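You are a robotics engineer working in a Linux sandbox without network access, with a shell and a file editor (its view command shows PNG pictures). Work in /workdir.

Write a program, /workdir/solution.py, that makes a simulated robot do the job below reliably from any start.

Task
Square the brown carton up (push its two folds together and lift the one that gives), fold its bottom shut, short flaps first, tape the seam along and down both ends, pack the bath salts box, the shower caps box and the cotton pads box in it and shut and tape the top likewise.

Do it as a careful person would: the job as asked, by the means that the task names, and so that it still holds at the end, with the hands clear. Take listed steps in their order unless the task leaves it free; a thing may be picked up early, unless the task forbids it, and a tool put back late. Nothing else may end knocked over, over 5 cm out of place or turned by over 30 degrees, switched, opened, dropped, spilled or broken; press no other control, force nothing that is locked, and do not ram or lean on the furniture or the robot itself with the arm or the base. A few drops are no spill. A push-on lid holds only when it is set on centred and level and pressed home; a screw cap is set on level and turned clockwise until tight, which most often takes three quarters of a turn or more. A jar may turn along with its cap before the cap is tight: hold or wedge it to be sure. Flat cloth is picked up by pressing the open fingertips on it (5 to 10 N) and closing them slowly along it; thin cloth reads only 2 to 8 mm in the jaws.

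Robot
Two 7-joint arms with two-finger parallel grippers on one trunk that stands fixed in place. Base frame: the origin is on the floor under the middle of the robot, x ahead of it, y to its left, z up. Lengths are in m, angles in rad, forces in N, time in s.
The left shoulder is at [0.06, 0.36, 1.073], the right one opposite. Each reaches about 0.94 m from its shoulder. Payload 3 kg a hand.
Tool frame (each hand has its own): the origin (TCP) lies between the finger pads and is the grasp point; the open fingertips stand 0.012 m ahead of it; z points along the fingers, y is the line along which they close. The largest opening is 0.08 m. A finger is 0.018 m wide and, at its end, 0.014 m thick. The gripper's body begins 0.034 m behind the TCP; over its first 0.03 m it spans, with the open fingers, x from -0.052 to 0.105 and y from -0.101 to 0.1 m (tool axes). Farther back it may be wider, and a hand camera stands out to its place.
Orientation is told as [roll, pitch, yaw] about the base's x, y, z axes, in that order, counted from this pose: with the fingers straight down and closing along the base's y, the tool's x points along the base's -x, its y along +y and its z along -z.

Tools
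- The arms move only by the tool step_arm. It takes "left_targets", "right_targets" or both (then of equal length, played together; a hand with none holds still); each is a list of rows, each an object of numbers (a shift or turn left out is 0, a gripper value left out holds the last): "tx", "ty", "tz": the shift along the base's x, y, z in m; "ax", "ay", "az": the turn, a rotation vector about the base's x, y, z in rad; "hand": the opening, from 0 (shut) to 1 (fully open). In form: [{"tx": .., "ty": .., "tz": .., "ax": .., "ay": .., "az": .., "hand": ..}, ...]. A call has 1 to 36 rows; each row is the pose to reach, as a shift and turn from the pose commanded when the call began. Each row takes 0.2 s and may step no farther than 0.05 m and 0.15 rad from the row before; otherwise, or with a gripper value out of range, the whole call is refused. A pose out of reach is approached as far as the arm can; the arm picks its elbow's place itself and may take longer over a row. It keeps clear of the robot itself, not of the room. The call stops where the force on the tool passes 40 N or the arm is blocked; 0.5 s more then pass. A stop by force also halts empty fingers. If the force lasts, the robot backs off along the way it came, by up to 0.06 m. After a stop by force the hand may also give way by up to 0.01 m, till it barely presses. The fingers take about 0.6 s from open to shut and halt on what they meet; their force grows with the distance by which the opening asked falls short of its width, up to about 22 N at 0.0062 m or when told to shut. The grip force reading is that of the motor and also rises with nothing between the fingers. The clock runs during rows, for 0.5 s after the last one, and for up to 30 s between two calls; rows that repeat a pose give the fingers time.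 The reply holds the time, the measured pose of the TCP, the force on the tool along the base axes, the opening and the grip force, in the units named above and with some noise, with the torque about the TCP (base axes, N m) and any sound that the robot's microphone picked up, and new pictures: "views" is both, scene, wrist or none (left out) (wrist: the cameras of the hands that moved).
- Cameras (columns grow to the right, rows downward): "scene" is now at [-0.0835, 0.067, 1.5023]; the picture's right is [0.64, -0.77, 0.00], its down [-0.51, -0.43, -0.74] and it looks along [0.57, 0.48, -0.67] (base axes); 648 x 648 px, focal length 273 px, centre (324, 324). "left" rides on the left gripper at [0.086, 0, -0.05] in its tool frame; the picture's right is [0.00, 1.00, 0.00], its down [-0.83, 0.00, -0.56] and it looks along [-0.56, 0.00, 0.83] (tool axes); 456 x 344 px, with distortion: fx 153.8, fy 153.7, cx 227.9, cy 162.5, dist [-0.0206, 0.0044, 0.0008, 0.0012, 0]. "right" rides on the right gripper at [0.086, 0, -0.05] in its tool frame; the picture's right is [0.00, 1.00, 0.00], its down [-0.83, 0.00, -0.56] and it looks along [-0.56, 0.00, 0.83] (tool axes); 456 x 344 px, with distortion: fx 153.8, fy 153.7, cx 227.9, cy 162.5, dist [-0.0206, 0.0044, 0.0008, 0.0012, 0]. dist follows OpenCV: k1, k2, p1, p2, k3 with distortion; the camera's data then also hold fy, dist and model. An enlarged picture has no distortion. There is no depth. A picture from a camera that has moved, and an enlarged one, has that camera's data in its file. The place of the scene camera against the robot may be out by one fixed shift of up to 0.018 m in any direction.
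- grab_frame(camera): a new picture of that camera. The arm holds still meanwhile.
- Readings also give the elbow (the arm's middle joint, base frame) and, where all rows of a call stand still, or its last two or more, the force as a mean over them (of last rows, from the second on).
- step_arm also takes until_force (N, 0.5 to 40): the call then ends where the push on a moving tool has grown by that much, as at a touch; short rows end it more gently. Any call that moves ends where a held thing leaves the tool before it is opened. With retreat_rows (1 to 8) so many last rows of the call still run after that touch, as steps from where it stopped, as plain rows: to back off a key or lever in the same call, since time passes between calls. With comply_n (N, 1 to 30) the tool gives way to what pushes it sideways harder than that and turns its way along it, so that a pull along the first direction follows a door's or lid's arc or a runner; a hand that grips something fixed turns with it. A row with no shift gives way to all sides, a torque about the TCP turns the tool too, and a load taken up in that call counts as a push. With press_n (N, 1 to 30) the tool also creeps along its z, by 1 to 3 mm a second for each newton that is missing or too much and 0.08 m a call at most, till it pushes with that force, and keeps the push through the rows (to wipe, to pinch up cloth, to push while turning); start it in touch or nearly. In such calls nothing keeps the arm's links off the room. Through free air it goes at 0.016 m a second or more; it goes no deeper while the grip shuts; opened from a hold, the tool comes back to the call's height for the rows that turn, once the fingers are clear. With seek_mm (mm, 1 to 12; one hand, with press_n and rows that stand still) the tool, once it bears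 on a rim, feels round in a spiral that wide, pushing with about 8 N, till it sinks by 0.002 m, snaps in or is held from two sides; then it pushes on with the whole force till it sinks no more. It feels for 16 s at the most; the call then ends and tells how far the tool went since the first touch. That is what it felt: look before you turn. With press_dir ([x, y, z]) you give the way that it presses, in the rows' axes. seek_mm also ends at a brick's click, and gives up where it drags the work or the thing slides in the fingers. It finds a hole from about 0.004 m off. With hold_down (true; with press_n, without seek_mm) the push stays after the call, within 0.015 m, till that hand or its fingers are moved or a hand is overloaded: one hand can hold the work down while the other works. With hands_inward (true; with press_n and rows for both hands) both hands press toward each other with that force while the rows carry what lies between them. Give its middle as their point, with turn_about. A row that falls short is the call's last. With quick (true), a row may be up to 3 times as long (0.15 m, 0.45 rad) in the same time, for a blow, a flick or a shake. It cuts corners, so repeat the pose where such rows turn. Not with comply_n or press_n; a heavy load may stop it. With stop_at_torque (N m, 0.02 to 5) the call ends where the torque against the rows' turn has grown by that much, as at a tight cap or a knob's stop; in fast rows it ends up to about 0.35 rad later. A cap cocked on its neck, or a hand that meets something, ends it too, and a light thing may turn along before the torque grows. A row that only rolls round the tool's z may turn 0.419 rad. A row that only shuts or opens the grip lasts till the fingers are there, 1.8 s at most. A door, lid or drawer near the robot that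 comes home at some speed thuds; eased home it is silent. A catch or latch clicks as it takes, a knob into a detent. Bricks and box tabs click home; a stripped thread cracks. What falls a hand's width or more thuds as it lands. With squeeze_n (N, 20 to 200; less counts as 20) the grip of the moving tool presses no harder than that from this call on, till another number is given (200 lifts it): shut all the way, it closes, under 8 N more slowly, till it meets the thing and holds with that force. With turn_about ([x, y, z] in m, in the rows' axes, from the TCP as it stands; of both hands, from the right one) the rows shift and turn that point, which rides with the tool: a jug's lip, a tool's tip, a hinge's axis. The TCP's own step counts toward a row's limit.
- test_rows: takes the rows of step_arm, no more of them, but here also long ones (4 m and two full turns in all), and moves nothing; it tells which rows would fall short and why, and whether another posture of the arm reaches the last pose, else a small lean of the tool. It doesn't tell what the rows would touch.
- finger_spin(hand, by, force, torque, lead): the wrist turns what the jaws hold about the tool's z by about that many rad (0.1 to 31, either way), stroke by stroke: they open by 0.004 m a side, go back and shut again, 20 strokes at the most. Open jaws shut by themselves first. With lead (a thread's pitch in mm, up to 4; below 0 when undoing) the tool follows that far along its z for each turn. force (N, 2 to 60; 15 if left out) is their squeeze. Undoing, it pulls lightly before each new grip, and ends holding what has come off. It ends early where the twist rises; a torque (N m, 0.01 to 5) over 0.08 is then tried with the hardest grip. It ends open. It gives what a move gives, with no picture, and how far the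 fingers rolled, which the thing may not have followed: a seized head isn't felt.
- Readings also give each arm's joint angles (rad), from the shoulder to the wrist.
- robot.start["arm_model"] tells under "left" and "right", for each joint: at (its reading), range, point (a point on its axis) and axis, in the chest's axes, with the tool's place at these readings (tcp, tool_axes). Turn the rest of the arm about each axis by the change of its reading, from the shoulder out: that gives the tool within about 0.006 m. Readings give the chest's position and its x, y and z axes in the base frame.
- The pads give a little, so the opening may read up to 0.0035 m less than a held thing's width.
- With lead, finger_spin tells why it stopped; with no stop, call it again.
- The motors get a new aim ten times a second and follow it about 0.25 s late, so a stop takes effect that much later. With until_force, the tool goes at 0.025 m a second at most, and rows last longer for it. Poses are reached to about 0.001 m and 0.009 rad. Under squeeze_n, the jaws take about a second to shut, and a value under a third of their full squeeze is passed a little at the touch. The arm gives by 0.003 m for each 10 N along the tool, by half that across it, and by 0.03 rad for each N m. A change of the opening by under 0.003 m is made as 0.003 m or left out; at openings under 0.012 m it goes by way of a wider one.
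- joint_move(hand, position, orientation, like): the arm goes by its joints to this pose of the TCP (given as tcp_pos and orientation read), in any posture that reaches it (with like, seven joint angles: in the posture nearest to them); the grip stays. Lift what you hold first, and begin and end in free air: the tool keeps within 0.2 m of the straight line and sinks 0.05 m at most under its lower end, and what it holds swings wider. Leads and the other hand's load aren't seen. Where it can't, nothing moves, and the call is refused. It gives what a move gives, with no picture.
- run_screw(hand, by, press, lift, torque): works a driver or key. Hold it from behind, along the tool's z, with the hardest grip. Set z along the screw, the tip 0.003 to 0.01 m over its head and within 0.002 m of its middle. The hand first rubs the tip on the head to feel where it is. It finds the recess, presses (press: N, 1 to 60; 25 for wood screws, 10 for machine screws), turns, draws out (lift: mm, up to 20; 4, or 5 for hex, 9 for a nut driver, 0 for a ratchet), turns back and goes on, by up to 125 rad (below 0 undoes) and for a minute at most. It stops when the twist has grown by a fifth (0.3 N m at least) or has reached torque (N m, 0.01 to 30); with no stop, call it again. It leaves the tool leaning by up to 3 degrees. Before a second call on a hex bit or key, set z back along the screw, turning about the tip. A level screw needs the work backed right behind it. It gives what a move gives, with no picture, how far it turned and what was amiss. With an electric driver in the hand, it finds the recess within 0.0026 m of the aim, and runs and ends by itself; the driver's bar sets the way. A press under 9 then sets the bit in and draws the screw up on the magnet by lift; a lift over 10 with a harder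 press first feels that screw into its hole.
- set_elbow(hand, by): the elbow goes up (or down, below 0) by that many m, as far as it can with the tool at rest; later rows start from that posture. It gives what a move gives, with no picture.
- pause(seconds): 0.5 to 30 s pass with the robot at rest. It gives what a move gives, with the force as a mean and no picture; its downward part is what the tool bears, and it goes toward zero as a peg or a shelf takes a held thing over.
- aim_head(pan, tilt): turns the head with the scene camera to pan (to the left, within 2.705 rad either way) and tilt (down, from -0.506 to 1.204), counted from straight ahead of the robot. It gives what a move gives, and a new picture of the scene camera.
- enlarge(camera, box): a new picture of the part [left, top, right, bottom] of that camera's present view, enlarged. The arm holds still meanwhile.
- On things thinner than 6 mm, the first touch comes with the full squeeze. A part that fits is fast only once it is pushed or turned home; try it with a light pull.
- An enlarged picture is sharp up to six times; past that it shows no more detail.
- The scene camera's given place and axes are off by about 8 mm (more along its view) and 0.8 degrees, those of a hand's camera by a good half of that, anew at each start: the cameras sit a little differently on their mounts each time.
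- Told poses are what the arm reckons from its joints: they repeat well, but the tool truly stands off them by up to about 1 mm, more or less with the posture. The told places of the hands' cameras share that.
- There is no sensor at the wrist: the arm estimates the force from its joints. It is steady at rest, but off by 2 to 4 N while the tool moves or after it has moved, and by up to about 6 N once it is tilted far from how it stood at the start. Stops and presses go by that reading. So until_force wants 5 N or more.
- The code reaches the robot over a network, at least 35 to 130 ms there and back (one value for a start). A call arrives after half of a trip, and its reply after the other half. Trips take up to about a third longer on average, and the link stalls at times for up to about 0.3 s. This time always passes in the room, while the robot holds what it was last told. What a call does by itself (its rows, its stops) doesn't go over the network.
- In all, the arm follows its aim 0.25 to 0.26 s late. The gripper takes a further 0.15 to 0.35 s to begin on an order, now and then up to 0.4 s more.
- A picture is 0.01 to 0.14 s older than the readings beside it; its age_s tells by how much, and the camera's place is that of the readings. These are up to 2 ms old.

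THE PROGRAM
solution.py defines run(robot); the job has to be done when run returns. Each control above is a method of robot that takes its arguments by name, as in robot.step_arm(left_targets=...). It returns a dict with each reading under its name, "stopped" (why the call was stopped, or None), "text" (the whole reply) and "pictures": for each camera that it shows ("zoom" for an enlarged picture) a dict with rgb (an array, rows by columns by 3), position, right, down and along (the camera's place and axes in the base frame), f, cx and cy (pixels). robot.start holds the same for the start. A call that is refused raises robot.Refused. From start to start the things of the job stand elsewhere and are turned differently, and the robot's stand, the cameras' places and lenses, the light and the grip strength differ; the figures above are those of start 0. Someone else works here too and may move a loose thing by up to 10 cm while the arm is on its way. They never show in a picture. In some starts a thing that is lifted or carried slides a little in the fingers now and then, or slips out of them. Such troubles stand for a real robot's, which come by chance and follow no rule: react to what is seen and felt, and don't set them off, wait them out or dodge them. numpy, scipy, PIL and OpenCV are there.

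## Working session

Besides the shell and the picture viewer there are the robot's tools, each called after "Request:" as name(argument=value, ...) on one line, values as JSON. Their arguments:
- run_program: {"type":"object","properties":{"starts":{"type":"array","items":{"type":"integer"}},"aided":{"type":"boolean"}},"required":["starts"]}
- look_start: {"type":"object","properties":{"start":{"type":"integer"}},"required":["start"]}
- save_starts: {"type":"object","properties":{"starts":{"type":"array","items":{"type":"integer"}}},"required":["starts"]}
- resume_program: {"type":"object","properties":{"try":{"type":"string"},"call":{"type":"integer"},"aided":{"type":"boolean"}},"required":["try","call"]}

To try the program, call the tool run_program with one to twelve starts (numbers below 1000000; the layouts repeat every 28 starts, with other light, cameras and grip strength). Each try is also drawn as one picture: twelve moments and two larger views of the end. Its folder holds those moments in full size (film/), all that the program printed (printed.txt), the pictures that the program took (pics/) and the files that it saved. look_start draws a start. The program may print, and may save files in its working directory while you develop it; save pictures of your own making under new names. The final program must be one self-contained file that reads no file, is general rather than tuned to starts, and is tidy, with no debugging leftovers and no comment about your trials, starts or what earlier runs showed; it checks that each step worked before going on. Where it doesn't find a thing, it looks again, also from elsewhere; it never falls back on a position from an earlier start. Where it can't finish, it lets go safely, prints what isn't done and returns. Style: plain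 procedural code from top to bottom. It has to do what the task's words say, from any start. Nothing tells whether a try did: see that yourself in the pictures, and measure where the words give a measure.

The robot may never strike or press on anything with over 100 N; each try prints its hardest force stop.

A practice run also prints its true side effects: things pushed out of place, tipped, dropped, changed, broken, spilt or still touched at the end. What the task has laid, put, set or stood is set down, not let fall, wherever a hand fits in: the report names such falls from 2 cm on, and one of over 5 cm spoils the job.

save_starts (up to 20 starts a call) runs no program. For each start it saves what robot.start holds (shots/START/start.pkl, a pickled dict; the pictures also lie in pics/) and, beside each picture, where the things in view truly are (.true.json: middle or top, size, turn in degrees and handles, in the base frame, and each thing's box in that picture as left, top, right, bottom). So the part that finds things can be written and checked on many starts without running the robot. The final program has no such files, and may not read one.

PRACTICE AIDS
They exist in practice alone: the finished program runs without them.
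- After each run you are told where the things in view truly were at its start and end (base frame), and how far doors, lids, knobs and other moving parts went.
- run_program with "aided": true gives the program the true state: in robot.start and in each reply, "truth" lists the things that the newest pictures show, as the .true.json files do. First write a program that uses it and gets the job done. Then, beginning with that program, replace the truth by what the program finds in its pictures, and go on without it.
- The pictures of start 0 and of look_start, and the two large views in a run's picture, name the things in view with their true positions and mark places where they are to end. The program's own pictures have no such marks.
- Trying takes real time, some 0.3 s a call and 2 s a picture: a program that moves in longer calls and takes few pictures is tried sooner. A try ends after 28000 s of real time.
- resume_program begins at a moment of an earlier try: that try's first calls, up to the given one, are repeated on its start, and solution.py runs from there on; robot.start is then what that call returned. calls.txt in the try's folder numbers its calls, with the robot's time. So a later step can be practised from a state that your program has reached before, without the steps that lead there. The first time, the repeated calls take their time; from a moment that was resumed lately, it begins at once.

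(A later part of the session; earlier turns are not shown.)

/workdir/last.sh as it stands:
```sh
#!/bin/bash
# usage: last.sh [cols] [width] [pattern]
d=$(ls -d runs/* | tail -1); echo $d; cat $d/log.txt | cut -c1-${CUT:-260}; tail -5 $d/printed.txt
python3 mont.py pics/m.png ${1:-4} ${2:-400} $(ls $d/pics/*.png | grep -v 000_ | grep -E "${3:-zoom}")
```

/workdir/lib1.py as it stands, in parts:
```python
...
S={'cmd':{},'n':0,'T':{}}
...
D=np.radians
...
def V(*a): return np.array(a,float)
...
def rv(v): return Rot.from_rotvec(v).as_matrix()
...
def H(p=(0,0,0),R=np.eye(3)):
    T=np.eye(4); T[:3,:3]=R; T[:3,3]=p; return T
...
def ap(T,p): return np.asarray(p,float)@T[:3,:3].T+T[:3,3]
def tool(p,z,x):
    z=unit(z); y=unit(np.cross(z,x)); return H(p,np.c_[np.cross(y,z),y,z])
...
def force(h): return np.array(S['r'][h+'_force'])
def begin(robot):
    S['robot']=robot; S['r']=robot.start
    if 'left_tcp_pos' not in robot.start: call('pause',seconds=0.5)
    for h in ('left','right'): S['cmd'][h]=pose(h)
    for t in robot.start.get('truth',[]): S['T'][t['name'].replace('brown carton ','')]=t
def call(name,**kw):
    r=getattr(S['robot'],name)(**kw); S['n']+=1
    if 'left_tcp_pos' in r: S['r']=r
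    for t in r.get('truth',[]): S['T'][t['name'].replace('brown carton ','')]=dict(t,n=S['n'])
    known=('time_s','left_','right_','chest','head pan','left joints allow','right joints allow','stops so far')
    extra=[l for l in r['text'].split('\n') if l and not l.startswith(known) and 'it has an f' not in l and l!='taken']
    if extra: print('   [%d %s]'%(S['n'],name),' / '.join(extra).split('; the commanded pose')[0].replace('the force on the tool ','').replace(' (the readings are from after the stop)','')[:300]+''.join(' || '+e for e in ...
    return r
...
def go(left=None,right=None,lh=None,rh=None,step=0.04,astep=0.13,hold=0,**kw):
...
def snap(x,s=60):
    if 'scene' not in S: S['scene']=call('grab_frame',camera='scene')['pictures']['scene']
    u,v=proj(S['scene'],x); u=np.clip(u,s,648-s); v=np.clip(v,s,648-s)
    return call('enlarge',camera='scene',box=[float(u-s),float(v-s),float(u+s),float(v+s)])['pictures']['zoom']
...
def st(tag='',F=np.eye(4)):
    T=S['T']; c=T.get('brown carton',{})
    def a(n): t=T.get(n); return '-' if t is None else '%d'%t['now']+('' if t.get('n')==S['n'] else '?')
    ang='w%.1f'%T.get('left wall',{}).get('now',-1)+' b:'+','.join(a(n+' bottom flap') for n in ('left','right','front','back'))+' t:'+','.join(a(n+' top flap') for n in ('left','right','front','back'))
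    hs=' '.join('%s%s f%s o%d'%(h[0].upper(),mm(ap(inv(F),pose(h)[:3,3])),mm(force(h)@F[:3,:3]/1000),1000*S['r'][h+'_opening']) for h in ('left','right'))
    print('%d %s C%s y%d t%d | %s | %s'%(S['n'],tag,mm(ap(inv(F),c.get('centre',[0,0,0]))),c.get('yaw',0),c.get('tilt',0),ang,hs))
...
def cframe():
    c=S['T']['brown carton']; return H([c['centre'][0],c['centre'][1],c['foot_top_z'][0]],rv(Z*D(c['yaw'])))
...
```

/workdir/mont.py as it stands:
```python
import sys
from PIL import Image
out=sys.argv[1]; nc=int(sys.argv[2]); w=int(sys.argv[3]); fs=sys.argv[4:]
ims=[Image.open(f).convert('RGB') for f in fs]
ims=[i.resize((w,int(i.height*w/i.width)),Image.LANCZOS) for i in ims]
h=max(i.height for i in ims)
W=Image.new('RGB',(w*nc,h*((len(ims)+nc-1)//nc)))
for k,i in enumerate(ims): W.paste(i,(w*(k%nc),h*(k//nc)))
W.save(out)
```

View /workdir/pics/m.png

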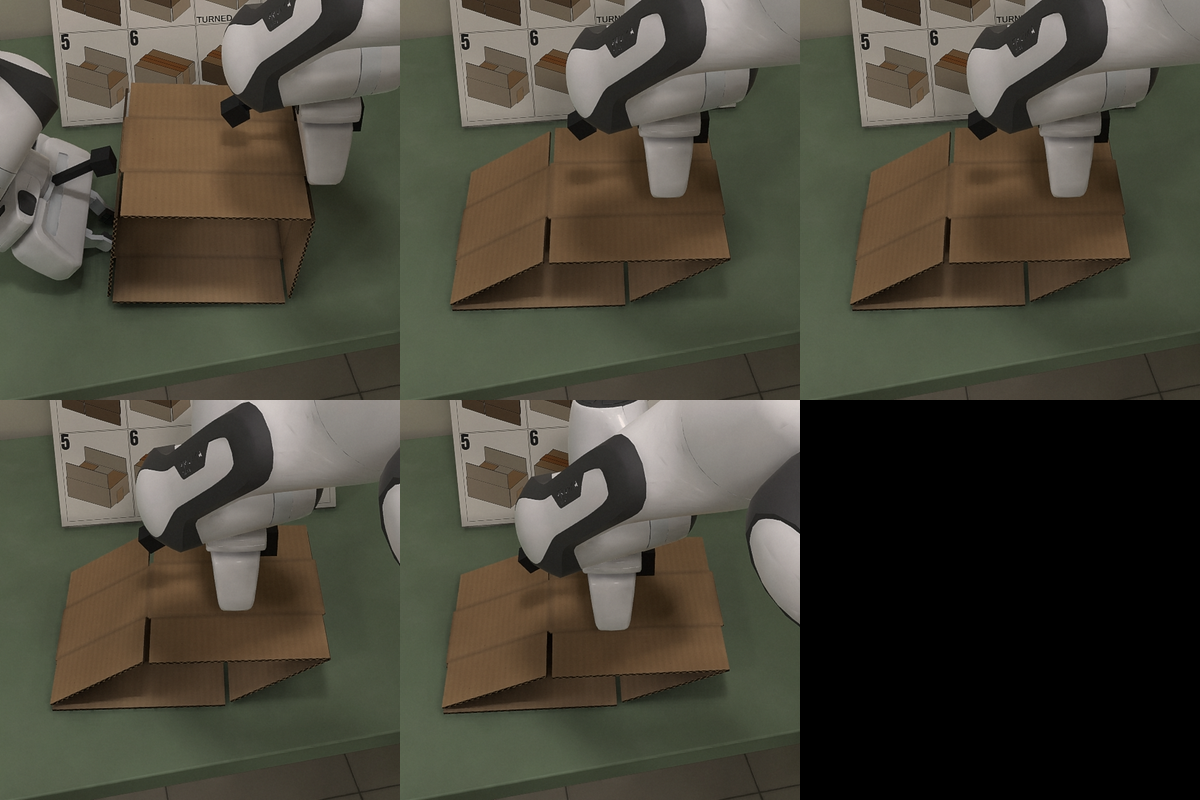

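```bash
cd /workdir
cat lib1.py > solution.py; cat >> solution.py <<'E'
def run(robot):
    begin(robot)
    F=H([0.659,-0.011,0.732],rv(Z*D(-91)))
    mid=ap(F,[0.0,0,0.05])
    def tip(p,lean,x,c=(0.009,0,0.012)):
        z=V(np.sin(D(lean)),0,-np.cos(D(lean)))
        return F@tool(V(*p),z,x)@H(-V(*c))
    cr=(-0.009,0,0.012)
    go(tip([-0.3,0,0.2],0,X),tip([0.1,0,0.03],0,X,cr),step=0.03); snap(mid,80)
    go(None,tip([0.1,0,0.002],0,X,cr),step=0.004,hold=3); st('press',F)
    go(None,tip([0.13,0,0.002],0,X,cr),step=0.006,hold=2); st('drag',F)
    go(None,tip([0.093,0,0.002],0,X,cr),step=0.006,hold=2); st('drag',F)
    go(None,tip([0.1,0,0.04],0,X,cr)); st('',F); F[:2,3]=cframe()[:2,3]
    go(tip([-0.115,0,0.02],0,X),[tip([0.255,0,0.04],0,X,cr),tip([0.255,0,0.02],0,X,cr)],step=0.03); st('down',F)
    zl=zr=0.0025
    go([tip([-0.115,0,zl],0,X),tip([-0.105,0,zl],0,X)],[tip([0.255,0,zr],0,X,cr),tip([0.245,0,zr],0,X,cr)],step=0.006); st('in',F)
    go(tip([-0.092,0,zl],0,X),tip([0.232,0,zr+0.003],0,X,cr),step=0.003,hold=2); st('load',F)
    def rp(a,pre,dn,lean,cz): return tip([0.105+0.14*np.cos(D(a))-pre/1000,0,0.003+0.14*np.sin(D(a))-dn/1000],lean,X,(-0.009,0,cz/1000))
    def lp(pre,ll): return tip([-0.105+pre/1000,0,zl+0.018*np.sin(D(ll))],ll,X)
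    for a,pre,dn,lean,cz,ll in ((6,13,0,0,7,0),(12,11,0,0,7,0),(20,7,0,5,7,0),(30,3,0,25,4,5),(35,2,0,35,-15,10),(40,2,0,35,-36,15),(60,3,0,20,-37,35),(78,3,8,8,-37,50)):
        go(lp(pre,ll),rp(a,pre,dn,lean,cz),step=0.008,hold=1); st('a%d'%a,F)
        if a in (40,78): snap(mid,80)
    go(lp(-30,50),rp(95,3,10,-10,-37),step=0.008,hold=1); st('95',F); snap(mid,80)
    go(tip([-0.35,0,0.2],20,X)); st('leftout',F)
    def arc(a): return rp(a,np.interp(a,[95,110],[3,0]),np.interp(a,[95,110,130],[10,5,2]),np.interp(a,[30,60,95,150],[35,20,-10,-60]),-37)
    go(None,[arc(a) for a in range(95,131,5)],hold=1); st('at130',F); snap(mid,80)
    go(None,[arc(a) for a in range(130,151,5)],hold=1); st('at150',F); snap(mid,80)
    go(None,[H([0,0,0.1])@arc(150)],step=0.01,hold=1); st('rel',F);snap(mid,80)
    call('pause',seconds=10); st('wait',F)
E
```

```text
(no output)
```

Request:
resume_program(try="005_start14", call=16, aided=true)

```text
start 14: the program ran to its end; ended at 89 s after 30 calls; force stops 2, the hardest at 50 N; side effects: none; picture: runs/011_start14/film.png
truly, at the start (base frame, m): brown carton middle [0.659, -0.011, 0.733], turned -91.0 degrees; bath salts box middle [0.495, 0.181, 0.756], turned -110.0 degrees; brown carton inside top [0.617, -0.01, 0.805], turned -91.0 degrees; shower caps box middle [0.786, 0.263, 0.747], turned 165.0 degrees; cotton pads box middle [0.651, 0.192, 0.758], turned 157.0 degrees; brown carton back bottom flap middle [0.574, -0.15, 0.742], turned to 0.0 degrees (shut 90.0, open 0.0); brown carton back wall middle [0.658, -0.151, 0.742], turned to 178.0 degrees (shut 90.0, open 0.0); brown carton back top flap middle [0.741, -0.152, 0.742], turned to 0.0 degrees (shut 90.0, open 0.0); brown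 carton front bottom flap middle [0.575, -0.01, 0.733], turned to 0.0 degrees (shut 90.0, open 0.0); brown carton left bottom flap middle [0.579, 0.025, 0.739], turned to 0.0 degrees (shut 90.0, open 0.0); brown carton left wall middle [0.659, 0.024, 0.739], turned to 2.0 degrees (shut 90.0, open 0.0); brown carton front top flap middle [0.743, -0.012, 0.733], turned to 0.0 degrees (shut 90.0, open 0.0); brown carton left top flap middle [0.739, 0.024, 0.739], turned to 0.0 degrees (shut 90.0, open 0.0); red tape gun middle [0.761, -0.449, 0.76], turned 25.0 degrees
truly, at the end (base frame, m): brown carton middle [0.669, 0.068, 0.733], turned -91.0 degrees; bath salts box middle [0.498, 0.521, 0.756], turned 180.0 degrees; brown carton inside top [0.627, 0.069, 0.805], turned -91.0 degrees; shower caps box middle [0.699, 0.52, 0.747], turned -180.0 degrees; cotton pads box middle [0.601, 0.52, 0.758], turned -180.0 degrees; brown carton left wall middle [0.67, 0.103, 0.743], turned to 5.1 degrees (shut 90.0, open 0.0); brown carton front bottom flap middle [0.585, 0.07, 0.733], turned to 0.3 degrees (shut 90.0, open 0.0); brown carton left bottom flap middle [0.59, 0.105, 0.743], turned to 0.0 degrees (shut 90.0, open 0.0); brown carton back wall middle [0.665, -0.072, 0.749], turned to 174.9 degrees (shut 90.0, open 0.0); brown carton left top flap middle [0.75, 0.101, 0.743], turned to -0.0 degrees (shut 90.0, open 0.0); brown carton front top flap middle [0.753, 0.065, 0.733], turned to 0.4 degrees (shut 90.0, open 0.0); brown carton back bottom flap middle [0.581, -0.07, 0.749], turned to 0.0 degrees (shut 90.0, open 0.0); brown carton back top flap middle [0.749, -0.074, 0.749], turned to 0.0 degrees (shut 90.0, open 0.0); brown carton right bottom flap middle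 [0.584, -0.105, 0.739], turned to 0.0 degrees (shut 90.0, open 0.0); leaflet middle [0.995, -0.017, 0.864], turned -86.0 degrees
truly, parts that move: brown carton back bottom flap turns from 90 (shut) to 0 (open) degrees: 0 at the start, 0 to 0 on the way, 0 at the end; brown carton back wall turns from 90 (shut) to 0 (open) degrees: 178 at the start, 132.6 to 178 on the way, 174.9 at the end; brown carton back top flap turns from 90 (shut) to 0 (open) degrees: 0 at the start, 0 to 0 on the way, 0 at the end; brown carton front bottom flap turns from 90 (shut) to 0 (open) degrees: 0 at the start, 0 to 0.3 on the way, 0.3 at the end; brown carton left bottom flap turns from 90 (shut) to 0 (open) degrees: 0 at the start, 0 to 0 on the way, 0 at the end; brown carton left wall turns from 90 (shut) to 0 (open) degrees: 2 at the start, 2 to 47.4 on the way, 5.1 at the end; brown carton front top flap turns from 90 (shut) to 0 (open) degrees: 0 at the start, 0 to 0.4 on the way, 0.4 at the end; brown carton left top flap turns from 90 (shut) to 0 (open) degrees: 0 at the start, 0 to 0 on the way, -0 at the end
```

```bash
cd /workdir; ./last.sh 4 350
```

```text
runs/011_start14
4 press C(-1,1,1) y-90 t0 | w2.0 b:0,0,0,0 t:0,-,0,0 | L(-309,0,212) f(1,-1,0) o32 R(108,1,24) f(4,-6,21) o32
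5 drag C(25,2,4) y-90 t2 | w2.0 b:0,0,0,0 t:0,-,0,0 | L(-309,0,212) f(1,-1,0) o32 R(134,2,24) f(-7,0,16) o32
6 drag C(-4,5,1) y-91 t0 | w2.0 b:0,0,0,0 t:0,-,0,0 | L(-309,0,212) f(1,-1,0) o32 R(105,3,24) f(7,2,19) o31
7  C(-4,4,1) y-91 t0 | w2.0 b:0,0,0,0 t:0,-,0,0 | L(-309,0,212) f(1,-1,1) o32 R(109,-1,52) f(0,1,0) o32
8 down C(0,0,1) y-91 t0 | w2.0 b:0,0,0,0 t:0,-,0,0 | L(-124,1,32) f(0,-1,0) o32 R(264,0,31) f(0,0,0) o32
9 in C(0,-1,1) y-91 t0 | w2.0 b:0,0,0,0 t:0,-,0,0 | L(-114,0,14) f(2,-2,0) o32 R(254,0,14) f(0,0,1) o32
10 load C(0,1,1) y-91 t0 | w3.0 b:0,0,0,0 t:0,-,0,0 | L(-113,2,14) f(-22,-3,3) o32 R(253,1,17) f(23,1,1) o32
11 a6 C(0,1,1) y-91 t0 | w6.2 b:0,0,0,0 t:0,-,0,0 | L(-113,2,14) f(-22,-3,4) o32 R(252,1,24) f(23,1,1) o32
12 a12 C(0,1,1) y-91 t0 | w12.3 b:0,0,0,0 t:0,-,0,0 | L(-114,2,14) f(-19,-2,3) o32 R(250,1,39) f(18,-1,1) o32
13 a20 C(0,1,1) y-91 t0 | w20.5 b:0,0,0,0 t:0,-,0,0 | L(-114,2,14) f(-11,-1,2) o32 R(244,1,60) f(14,1,2) o32
14 a30 C(-1,0,1) y-91 t0 | w29.0 b:0,0,0,0 t:0,-,0,0 | L(-116,1,13) f(-7,-1,-1) o32 R(232,0,81) f(6,0,2) o32
15 a35 C(-1,-1,2) y-91 t0 | w26.4 b:0,0,0,0 t:0,-,0,0 | L(-116,1,15) f(-5,-1,0) o32 R(234,0,76) f(4,0,0) o32
16 a40 C(1,-1,3) y-91 t1 | w23.0 b:0,0,0,0 t:0,-,0,0 | L(-116,1,16) f(-4,-1,-1) o32 R(239,-1,69) f(2,1,1) o32
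18 a60 C(-11,2,6) y-91 t3 | w41.7 b:0,0,0,0 t:0,-,0,0 | L(-129,3,18) f(-23,0,0) o32 R(208,3,101) f(32,-2,21) o32
   [19 step_arm] stopped in row 2 (right hand): passed its limit at 49 N
19 a78 C(-12,3,5) y-91 t2 | w41.1 b:0,0,0,0 t:0,-,0,0 | L(-131,4,17) f(-3,-1,-1) o32 R(208,4,101) f(2,0,0) o32
   [21 step_arm] stopped in row 7 (right hand): passed its limit at 50 N
21 95 C(-29,5,6) y-91 t3 | w47.3 b:0,0,0,0 t:0,-,0,0 | L(-149,5,18) f(-4,-1,0) o32 R(184,7,110) f(2,2,0) o32
23 leftout C(-55,4,1) y-92 t0 | w12.8 b:0,0,0,0 t:0,-,0,0 | L(-362,0,208) f(1,-1,1) o32 R(183,7,111) f(0,-1,0) o32
24 at130 C(-55,4,1) y-92 t0 | w12.8 b:0,0,0,0 t:0,-,0,0 | L(-361,0,208) f(1,-1,1) o32 R(-4,0,76) f(1,3,-2) o32
   OFF right [0.016 0.094]
26 at150 C(-67,10,5) y-92 t2 | w2.0 b:0,0,0,0 t:0,-,0,0 | L(-361,-1,209) f(1,-1,1) o32 R(-40,5,59) f(9,-1,28) o32
28 rel C(-75,5,1) y-91 t0 | w5.1 b:0,0,0,0 t:0,-,0,0 | L(-361,0,208) f(1,-1,1) o32 R(-45,0,146) f(2,3,-1) o32
30 wait C(-75,5,1) y-91 t0 | w5.1 b:0,0,0,0 t:0,-,0,0 | L(-361,0,208) f(1,-1,1) o32 R(-45,0,146) f(2,4,-1) o32
```

View /workdir/pics/m.png

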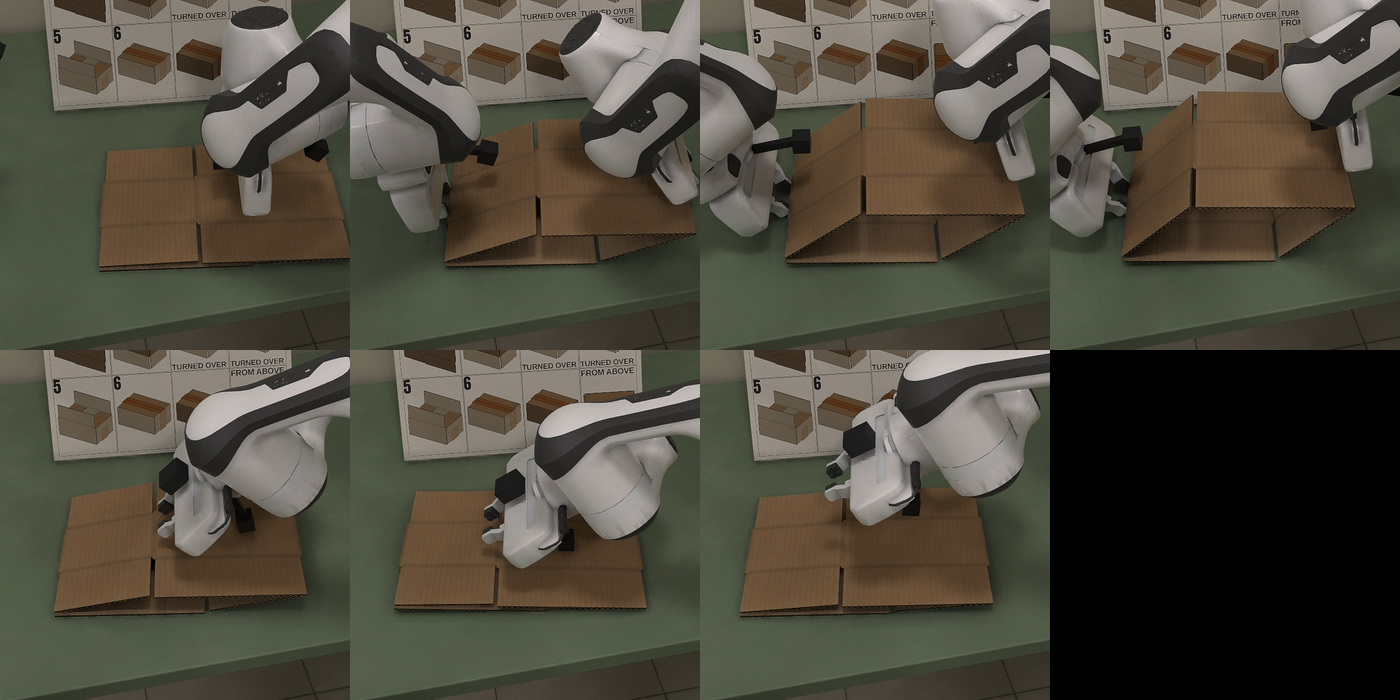

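```bash
cd /workdir; sed -i 's|-dn/1000\],lean,X,(-0.009|-dn/1000],-lean,X,(-0.009|; /st(.press.,F)/d; /st(.drag.,F)/d' solution.py
```

```text
(no output)
```

Request:
resume_program(try="005_start14", call=16, aided=true)

```text
start 14: the program ran to its end; ended at 81 s after 27 calls; force stops 1, the hardest at 60 N; side effects: supply carton back is still touched; picture: runs/012_start14/film.png
truly, at the start (base frame, m): brown carton middle [0.659, -0.011, 0.733], turned -91.0 degrees; bath salts box middle [0.495, 0.181, 0.756], turned -110.0 degrees; brown carton inside top [0.617, -0.01, 0.805], turned -91.0 degrees; shower caps box middle [0.786, 0.263, 0.747], turned 165.0 degrees; cotton pads box middle [0.651, 0.192, 0.758], turned 157.0 degrees; brown carton back bottom flap middle [0.574, -0.15, 0.742], turned to 0.0 degrees (shut 90.0, open 0.0); brown carton back wall middle [0.658, -0.151, 0.742], turned to 178.0 degrees (shut 90.0, open 0.0); brown carton back top flap middle [0.741, -0.152, 0.742], turned to 0.0 degrees (shut 90.0, open 0.0); brown carton front bottom flap middle [0.575, -0.01, 0.733], turned to 0.0 degrees (shut 90.0, open 0.0); brown carton left bottom flap middle [0.579, 0.025, 0.739], turned to 0.0 degrees (shut 90.0, open 0.0); brown carton left wall middle [0.659, 0.024, 0.739], turned to 2.0 degrees (shut 90.0, open 0.0); brown carton front top flap middle [0.743, -0.012, 0.733], turned to 0.0 degrees (shut 90.0, open 0.0); brown carton left top flap middle [0.739, 0.024, 0.739], turned to 0.0 degrees (shut 90.0, open 0.0); red tape gun middle [0.761, -0.449, 0.76], turned 25.0 degrees
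truly, at the end (base frame, m): brown carton middle [0.661, -0.009, 0.733], turned -90.0 degrees; bath salts box middle [0.498, 0.521, 0.756], turned 180.0 degrees; shower caps box middle [0.699, 0.52, 0.747], turned -180.0 degrees; cotton pads box middle [0.601, 0.52, 0.758], turned -180.0 degrees; brown carton back wall middle [0.661, 0.045, 0.866], turned to 67.3 degrees (shut 90.0, open 0.0); brown carton right wall middle [0.661, -0.088, 0.8], turned to 112.7 degrees (shut 90.0, open 0.0); brown carton back bottom flap middle [0.577, 0.045, 0.866], turned to 0.1 degrees (shut 90.0, open 0.0); brown carton back top flap middle [0.745, 0.046, 0.866], turned to 0.1 degrees (shut 90.0, open 0.0); brown carton right bottom flap middle [0.582, -0.089, 0.8], turned to -0.0 degrees (shut 90.0, open 0.0); brown carton right top flap middle [0.741, -0.088, 0.8], turned to -0.0 degrees (shut 90.0, open 0.0); brown carton front bottom flap middle [0.577, -0.009, 0.733], turned to 0.2 degrees (shut 90.0, open 0.0); brown carton front top flap middle [0.745, -0.009, 0.733], turned to 0.1 degrees (shut 90.0, open 0.0); brown carton left wall middle [0.661, 0.125, 0.799], turned to 112.7 degrees (shut 90.0, open 0.0); brown carton left bottom flap middle [0.581, 0.125, 0.799], turned to 0.0 degrees (shut 90.0, open 0.0); brown carton left top flap middle [0.741, 0.125, 0.799], turned to 0.0 degrees (shut 90.0, open 0.0); leaflet middle [0.995, -0.017, 0.864], turned -86.0 degrees
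truly, parts that move: brown carton back bottom flap turns from 90 (shut) to 0 (open) degrees: 0 at the start, 0 to 0.1 on the way, 0.1 at the end; brown carton back wall turns from 90 (shut) to 0 (open) degrees: 178 at the start, 45 to 178 on the way, 67.3 at the end; brown carton back top flap turns from 90 (shut) to 0 (open) degrees: 0 at the start, 0 to 0.1 on the way, 0.1 at the end; brown carton front bottom flap turns from 90 (shut) to 0 (open) degrees: 0 at the start, 0 to 0.2 on the way, 0.2 at the end; brown carton left bottom flap turns from 90 (shut) to 0 (open) degrees: 0 at the start, 0 to 0 on the way, 0 at the end; brown carton left wall turns from 90 (shut) to 0 (open) degrees: 2 at the start, 2 to 135 on the way, 112.7 at the end; brown carton front top flap turns from 90 (shut) to 0 (open) degrees: 0 at the start, 0 to 0.1 on the way, 0.1 at the end; brown carton left top flap turns from 90 (shut) to 0 (open) degrees: 0 at the start, 0 to 0 on the way, 0 at the end
```

```bash
cd /workdir; ./last.sh 4 350
```

```text
runs/012_start14
4  C(0,0,1) y-91 t0 | w2.0 b:0,0,0,0 t:0,-,0,0 | L(-309,0,212) f(1,-1,0) o32 R(109,0,51) f(-1,1,-1) o32
5 down C(0,0,1) y-91 t0 | w2.0 b:0,0,0,0 t:0,-,0,0 | L(-124,1,31) f(0,0,1) o32 R(264,-1,32) f(1,0,-1) o32
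6 in C(0,0,1) y-91 t0 | w2.0 b:0,0,0,0 t:0,-,0,0 | L(-114,1,14) f(0,-1,1) o32 R(253,0,14) f(0,2,0) o32
7 load C(0,1,1) y-91 t0 | w3.0 b:0,0,0,0 t:0,-,0,0 | L(-113,2,14) f(-22,-2,5) o32 R(253,0,17) f(22,1,1) o32
8 a6 C(0,1,1) y-91 t0 | w5.9 b:0,0,0,0 t:0,-,0,0 | L(-113,2,14) f(-22,-2,5) o32 R(252,1,25) f(23,1,1) o32
9 a12 C(0,1,1) y-91 t0 | w12.1 b:0,0,0,0 t:0,-,0,0 | L(-113,2,14) f(-19,-2,4) o32 R(250,1,39) f(20,1,1) o32
10 a20 C(0,1,1) y-91 t0 | w20.3 b:0,0,0,0 t:0,-,0,0 | L(-114,2,14) f(-13,0,3) o32 R(246,1,58) f(12,1,2) o32
11 a30 C(1,0,2) y-91 t0 | w31.6 b:0,0,0,0 t:0,-,0,0 | L(-114,1,14) f(-4,-1,0) o32 R(236,1,73) f(6,1,0) o32
12 a35 C(0,-1,16) y-91 t6 | w24.2 b:0,0,0,0 t:0,-,0,0 | L(-115,1,15) f(-3,-1,-1) o32 R(217,0,66) f(5,3,0) o32
13 a40 C(-2,0,3) y-91 t1 | w42.5 b:0,0,0,0 t:0,-,0,0 | L(-118,1,16) f(-8,0,-2) o32 R(201,1,61) f(10,2,4) o32
15 a60 C(-2,0,6) y-91 t3 | w64.8 b:0,0,0,0 t:0,-,0,0 | L(-121,2,17) f(-10,-2,0) o32 R(170,1,92) f(9,1,10) o32
16 a78 C(0,1,8) y-91 t4 | w85.7 b:0,0,0,0 t:0,-,0,0 | L(-120,1,17) f(-6,1,-2) o32 R(135,2,105) f(5,0,20) o32
18 95 C(0,1,2) y-91 t0 | w100.1 b:0,0,0,0 t:0,-,0,0 | L(-151,0,16) f(-6,-1,1) o32 R(103,2,110) f(2,-1,22) o32
20 leftout C(0,1,1) y-91 t0 | w100.4 b:0,0,0,0 t:0,-,0,0 | L(-363,0,208) f(1,0,0) o32 R(101,2,110) f(-3,0,23) o32
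21 at130 C(6,4,1) y-90 t0 | w135.0 b:0,0,0,0 t:0,-,0,0 | L(-363,-1,208) f(0,-1,-1) o32 R(45,4,100) f(6,0,26) o32
   [23 step_arm] stopped in row 3 (right hand): passed its limit at 60 N
23 at150 C(-4,3,1) y-90 t0 | w135.0 b:0,0,0,0 t:0,0,0,0 | L(-364,0,208) f(-1,-1,0) o32 R(35,6,102) f(0,-1,8) o32
25 rel C(-2,2,1) y-90 t0 | w112.8 b:0,0,0,0 t:0,0,0,0 | L(-363,0,208) f(0,-1,0) o32 R(22,0,160) f(-2,-2,3) o32
27 wait C(-2,2,1) y-90 t0 | w112.7 b:0,0,0,0 t:0,0?,0,0 | L(-363,0,208) f(0,-1,0) o32 R(23,0,160) f(-2,-2,4) o32
```

View /workdir/pics/m.png

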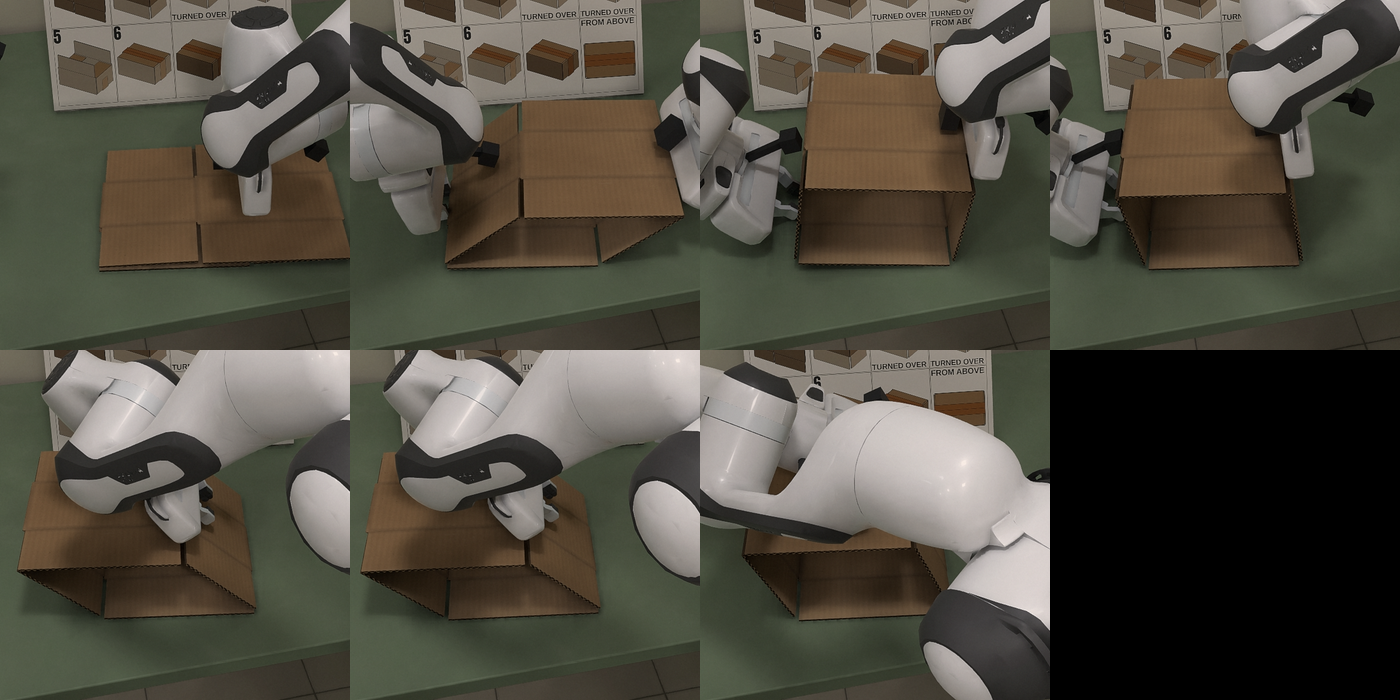

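```bash
cd /workdir; cp solution.py exp_overfold.py; cat lib1.py > solution.py; cat >> solution.py <<'E'
def run(robot):
    begin(robot)
    F=H([0.659,-0.011,0.732],rv(Z*D(-91)))
    mid=ap(F,[0.0,0,0.05])
    snap(mid,80)
    for i in range(3):
        go(None,H([0,-0.025,0.015])@S['cmd']['right'],step=0.006); st('up',F)
    go(None,F@tool([0.25,0,0.25],-Z,X)); snap(mid,80); st('free',F)
    call('pause',seconds=20); st('wait',F)
E
```

```text
(no output)
```

Request:
resume_program(try="012_start14", call=41, aided=true)

```text
start 14: the program ran to its end; ended at 98 s after 8 calls; force stops 1, the hardest at 60 N; side effects: none; picture: runs/013_start14/film.png
truly, at the start (base frame, m): brown carton middle [0.659, -0.011, 0.733], turned -91.0 degrees; bath salts box middle [0.495, 0.181, 0.756], turned -110.0 degrees; brown carton inside top [0.617, -0.01, 0.805], turned -91.0 degrees; shower caps box middle [0.786, 0.263, 0.747], turned 165.0 degrees; cotton pads box middle [0.651, 0.192, 0.758], turned 157.0 degrees; brown carton back bottom flap middle [0.574, -0.15, 0.742], turned to 0.0 degrees (shut 90.0, open 0.0); brown carton back wall middle [0.658, -0.151, 0.742], turned to 178.0 degrees (shut 90.0, open 0.0); brown carton back top flap middle [0.741, -0.152, 0.742], turned to 0.0 degrees (shut 90.0, open 0.0); brown carton front bottom flap middle [0.575, -0.01, 0.733], turned to 0.0 degrees (shut 90.0, open 0.0); brown carton left bottom flap middle [0.579, 0.025, 0.739], turned to 0.0 degrees (shut 90.0, open 0.0); brown carton left wall middle [0.659, 0.024, 0.739], turned to 2.0 degrees (shut 90.0, open 0.0); brown carton front top flap middle [0.743, -0.012, 0.733], turned to 0.0 degrees (shut 90.0, open 0.0); brown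 carton left top flap middle [0.739, 0.024, 0.739], turned to 0.0 degrees (shut 90.0, open 0.0); red tape gun middle [0.761, -0.449, 0.76], turned 25.0 degrees
truly, at the end (base frame, m): brown carton middle [0.661, -0.009, 0.733], turned -90.0 degrees; bath salts box middle [0.498, 0.521, 0.756], turned 180.0 degrees; shower caps box middle [0.699, 0.52, 0.747], turned -180.0 degrees; cotton pads box middle [0.601, 0.52, 0.758], turned -180.0 degrees; brown carton right wall middle [0.662, -0.124, 0.804], turned to 83.6 degrees (shut 90.0, open 0.0); brown carton right bottom flap middle [0.582, -0.124, 0.804], turned to -0.0 degrees (shut 90.0, open 0.0); brown carton right top flap middle [0.741, -0.123, 0.804], turned to -0.0 degrees (shut 90.0, open 0.0); brown carton back wall middle [0.661, -0.024, 0.876], turned to 96.4 degrees (shut 90.0, open 0.0); brown carton back bottom flap middle [0.577, -0.025, 0.876], turned to 0.1 degrees (shut 90.0, open 0.0); brown carton back top flap middle [0.745, -0.024, 0.876], turned to 0.1 degrees (shut 90.0, open 0.0); brown carton left wall middle [0.661, 0.09, 0.805], turned to 83.6 degrees (shut 90.0, open 0.0); brown carton left top flap middle [0.741, 0.09, 0.805], turned to 0.0 degrees (shut 90.0, open 0.0); brown carton left bottom flap middle [0.581, 0.09, 0.805], turned to 0.0 degrees (shut 90.0, open 0.0); red tape gun middle [0.761, -0.449, 0.76], turned 25.0 degrees; brown carton front bottom flap middle [0.577, -0.009, 0.733], turned to 0.2 degrees (shut 90.0, open 0.0); brown carton front top flap middle [0.745, -0.009, 0.733], turned to 0.1 degrees (shut 90.0, open 0.0)
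truly, parts that move: brown carton back bottom flap turns from 90 (shut) to 0 (open) degrees: 0 at the start, 0 to 0.1 on the way, 0.1 at the end; brown carton back wall turns from 90 (shut) to 0 (open) degrees: 178 at the start, 45 to 178 on the way, 96.4 at the end; brown carton back top flap turns from 90 (shut) to 0 (open) degrees: 0 at the start, 0 to 0.1 on the way, 0.1 at the end; brown carton front bottom flap turns from 90 (shut) to 0 (open) degrees: 0 at the start, 0 to 0.2 on the way, 0.2 at the end; brown carton left bottom flap turns from 90 (shut) to 0 (open) degrees: 0 at the start, 0 to 0 on the way, 0 at the end; brown carton left wall turns from 90 (shut) to 0 (open) degrees: 2 at the start, 2 to 135 on the way, 83.6 at the end; brown carton front top flap turns from 90 (shut) to 0 (open) degrees: 0 at the start, 0 to 0.1 on the way, 0.1 at the end; brown carton left top flap turns from 90 (shut) to 0 (open) degrees: 0 at the start, 0 to 0 on the way, 0 at the end
```

```bash
cd /workdir; ./last.sh 4 350
```

```text
runs/013_start14
3 up C(-2,2,1) y-90 t0 | w84.9 b:0,0,0,0 t:0,-,0,0 | L(-363,0,208) f(0,-1,0) o32 R(49,0,173) f(-3,0,1) o32
4 up C(-2,2,1) y-90 t0 | w83.6 b:0,0,0,0 t:0,-,0,0 | L(-363,0,208) f(0,-1,0) o32 R(74,1,189) f(-2,0,0) o32
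5 up C(-2,2,1) y-90 t0 | w83.6 b:0,0,0,0 t:0,-,0,0 | L(-363,0,208) f(0,-1,0) o32 R(99,1,203) f(-1,0,0) o32
7 free C(-2,2,1) y-90 t0 | w83.6 b:0,0,0,0 t:0,0,0?,0 | L(-363,0,208) f(0,-1,0) o32 R(251,0,249) f(0,0,1) o32
8 wait C(-2,2,1) y-90 t0 | w83.6 b:0,0,0,0 t:0,0,0?,0 | L(-362,0,208) f(0,-1,1) o32 R(252,0,249) f(1,0,0) o32
```

```bash
cd /workdir
cat lib1.py > solution.py; cat >> solution.py <<'E'
def run(robot):
    begin(robot)
    F=H([0.661,-0.009,0.732],rv(Z*D(-90)))
    mid=ap(F,[0.0,0,0.05])
    def tip(p,z,x): return F@tool(V(*p),z,x)@H([0,0,-0.012])
    snap(mid,80)
    go(None,[tip([0.05,0.02,0.2],[-.5,0,-1],X),tip([0.05,0.02,0.155],[-.5,0,-1],X)]);go(None,tip([0.045,0.02,0.143],[-.5,0,-1],X),step=0.003,hold=2); st('hold',F)
    def fl(a,r=0.055):
        n=V(0,-np.sin(D(a)),np.cos(D(a))); d=V(0,-np.cos(D(a)),-np.sin(D(a)))
        l=D(np.clip(a-10,35,70))
        return tip(V(-0.07,-0.048,0.144)+r*d+0.008*n,[np.sin(l)*.7,np.sin(l)*.7,-np.cos(l)],[-1,-1,0])
    go([H([0,0,.05])@fl(0),fl(0)],lh=0); st('0',F); snap(mid,80)
    for top in (30,60,90,110,130):
        go([fl(a) for a in range(0,top+1,10)],hold=2); st('at%d'%top,F)
        if top>80: snap(mid,80)
        go([fl(a) for a in range(top,-1,-10)]); st('rel',F)
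E
```

```text
(no output)
```

Request:
resume_program(try="013_start14", call=48, aided=true)

```text
start 14: the program ran to its end; ended at 100 s after 19 calls; force stops 2, the hardest at 55 N; side effects: supply carton back bottom is still touched; picture: runs/014_start14/film.png
truly, at the start (base frame, m): brown carton middle [0.659, -0.011, 0.733], turned -91.0 degrees; bath salts box middle [0.495, 0.181, 0.756], turned -110.0 degrees; brown carton inside top [0.617, -0.01, 0.805], turned -91.0 degrees; shower caps box middle [0.786, 0.263, 0.747], turned 165.0 degrees; cotton pads box middle [0.651, 0.192, 0.758], turned 157.0 degrees; brown carton back bottom flap middle [0.574, -0.15, 0.742], turned to 0.0 degrees (shut 90.0, open 0.0); brown carton back wall middle [0.658, -0.151, 0.742], turned to 178.0 degrees (shut 90.0, open 0.0); brown carton back top flap middle [0.741, -0.152, 0.742], turned to 0.0 degrees (shut 90.0, open 0.0); brown carton front bottom flap middle [0.575, -0.01, 0.733], turned to 0.0 degrees (shut 90.0, open 0.0); brown carton left bottom flap middle [0.579, 0.025, 0.739], turned to 0.0 degrees (shut 90.0, open 0.0); brown carton left wall middle [0.659, 0.024, 0.739], turned to 2.0 degrees (shut 90.0, open 0.0); brown carton front top flap middle [0.743, -0.012, 0.733], turned to 0.0 degrees (shut 90.0, open 0.0); brown carton left top flap middle [0.739, 0.024, 0.739], turned to 0.0 degrees (shut 90.0, open 0.0); red tape gun middle [0.761, -0.449, 0.76], turned 25.0 degrees
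truly, at the end (base frame, m): brown carton middle [0.693, 0.034, 0.733], turned -101.0 degrees; bath salts box middle [0.498, 0.521, 0.756], turned 180.0 degrees; brown carton inside top [0.652, 0.042, 0.805], turned -101.0 degrees; shower caps box middle [0.699, 0.52, 0.747], turned -180.0 degrees; cotton pads box middle [0.601, 0.52, 0.758], turned -180.0 degrees; brown carton back wall middle [0.675, -0.057, 0.842], turned to 131.4 degrees (shut 90.0, open 0.0); brown carton back top flap middle [0.757, -0.073, 0.842], turned to 0.1 degrees (shut 90.0, open 0.0); brown carton left bottom flap middle [0.626, 0.109, 0.789], turned to -0.4 degrees (shut 90.0, open 0.0); brown carton back bottom flap middle [0.593, -0.04, 0.837], turned to 8.6 degrees (shut 90.0, open 0.0); brown carton front bottom flap middle [0.611, 0.05, 0.734], turned to 1.0 degrees (shut 90.0, open 0.0); brown carton right wall middle [0.663, -0.116, 0.786], turned to 48.6 degrees (shut 90.0, open 0.0); brown carton right top flap middle [0.741, -0.131, 0.786], turned to -0.0 degrees (shut 90.0, open 0.0); brown carton right bottom flap middle [0.584, -0.102, 0.785], turned to -3.2 degrees (shut 90.0, open 0.0); brown carton left wall middle [0.705, 0.093, 0.789], turned to 48.6 degrees (shut 90.0, open 0.0); brown carton front top flap middle [0.775, 0.017, 0.733], turned to 0.5 degrees (shut 90.0, open 0.0); brown carton left top flap middle [0.783, 0.077, 0.789], turned to 0.0 degrees (shut 90.0, open 0.0)
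truly, parts that move: brown carton back bottom flap turns from 90 (shut) to 0 (open) degrees: 0 at the start, 0 to 23.2 on the way, 8.6 at the end; brown carton back wall turns from 90 (shut) to 0 (open) degrees: 178 at the start, 67.2 to 178 on the way, 131.4 at the end; brown carton back top flap turns from 90 (shut) to 0 (open) degrees: 0 at the start, 0 to 0.1 on the way, 0.1 at the end; brown carton front bottom flap turns from 90 (shut) to 0 (open) degrees: 0 at the start, 0 to 4.5 on the way, 1 at the end; brown carton left bottom flap turns from 90 (shut) to 0 (open) degrees: 0 at the start, -0.4 to 0.4 on the way, -0.4 at the end; brown carton left wall turns from 90 (shut) to 0 (open) degrees: 2 at the start, 2 to 112.8 on the way, 48.6 at the end; brown carton front top flap turns from 90 (shut) to 0 (open) degrees: 0 at the start, 0 to 0.5 on the way, 0.5 at the end; brown carton left top flap turns from 90 (shut) to 0 (open) degrees: 0 at the start, 0 to 0 on the way, 0 at the end
```

```bash
cd /workdir; ./last.sh 5 350
```

```text
runs/014_start14
4 hold C(0,0,1) y-90 t0 | w84.9 b:0,0,0,0 t:0,0,-,0 | L(-360,4,208) f(0,-1,0) o32 R(51,20,161) f(2,-1,13) o31
5 0 C(0,1,1) y-90 t0 | w84.8 b:0,0,0,0 t:0,0,-,0 | L(-75,-108,162) f(0,-1,2) o0 R(51,21,161) f(3,0,13) o31
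7 at30 C(0,1,1) y-90 t0 | w84.6 b:0,0,0,23 t:0,0,-,0 | L(-74,-104,140) f(1,-2,16) o0 R(51,21,161) f(2,1,13) o31
8 rel C(0,1,1) y-90 t0 | w84.7 b:0,0,0,8 t:0,0,-,0 | L(-75,-108,162) f(0,-2,0) o0 R(51,21,161) f(3,1,13) o31
   [9 step_arm] stopped in row 7 (left hand): passed its limit at 55 N
9 at60 C(-1,3,1) y-90 t0 | w83.3 b:0,0,0,22 t:0,0,-,0 | L(-73,-102,140) f(1,-2,5) o0 R(53,22,161) f(1,4,0) o32
   [10 step_arm] left hand out of reach, approached as far as the arm can: row 2 (row 2: joint 6 at its end (1 is at the shoulder); short by 0.011 m and 0.07 rad) / stopped in row 3 (left hand): passed its limit at 48 N || stopped in row 3 (left hand): the for
10 rel C(-14,19,4) y-91 t4 | w76.4 b:0,-1,3,19 t:0,0,-,0 | L(-72,-95,136) f(1,0,7) o0 R(55,25,163) f(0,4,2) o31
   [11 step_arm] left hand out of reach, approached as far as the arm can: row 9 (row 9: joint 6 at its end (1 is at the shoulder); short by 0.004 m and 0.07 rad)
   OFF left [0.033 0.418]
11 at90 C(-44,35,8) y-99 t5 | w53.1 b:0,-7,4,17 t:0,0,-,0 | L(-76,-92,110) f(1,-1,4) o0 R(55,24,163) f(2,2,0) o32
   [13 step_arm] left hand out of reach, approached as far as the arm can: row 2 (row 2: joint 6 at its end (1 is at the shoulder); short by 0.005 m and 0.0 rad)
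   OFF left [0.05  0.195]
13 rel C(-43,30,7) y-101 t4 | w51.7 b:0,-5,3,13 t:0,0,-,0 | L(-76,-97,113) f(0,0,2) o0 R(55,24,163) f(2,2,0) o32
   [14 step_arm] left hand out of reach, approached as far as the arm can: row 2 (row 2: joint 6 at its end (1 is at the shoulder); short by 0.006 m and 0.0 rad)
   OFF left [0.054 0.418]
14 at110 C(-46,31,7) y-101 t4 | w49.3 b:0,-6,3,13 t:0,0,-,0 | L(-77,-97,110) f(0,0,3) o0 R(55,24,163) f(2,2,-1) o32
   [16 step_arm] left hand out of reach, approached as far as the arm can: row 2 (row 2: joint 6 at its end (1 is at the shoulder); short by 0.008 m and 0.0 rad)
   OFF left [0.054 0.194]
16 rel C(-43,31,1) y-101 t0 | w49.4 b:0,-3,1,8 t:0,0,-,0 | L(-77,-99,109) f(-1,-1,1) o0 R(55,24,163) f(2,2,-1) o32
   [17 step_arm] left hand out of reach, approached as far as the arm can: row 2 (row 2: joint 6 at its end (1 is at the shoulder); short by 0.006 m and 0.0 rad)
   OFF left [0.072 0.425]
17 at130 C(-43,32,1) y-101 t0 | w48.3 b:0,-3,1,8 t:0,0,-,0 | L(-77,-99,106) f(0,-1,1) o0 R(55,24,163) f(2,2,-1) o32
   [19 step_arm] left hand out of reach, approached as far as the arm can: row 2 (row 2: joint 6 at its end (1 is at the shoulder); short by 0.008 m and 0.0 rad)
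   OFF left [0.057 0.187]
19 rel C(-43,32,1) y-101 t0 | w48.6 b:0,-3,1,8 t:0,0,0,0 | L(-77,-100,106) f(0,-1,1) o0 R(55,24,163) f(2,2,-1) o32
```

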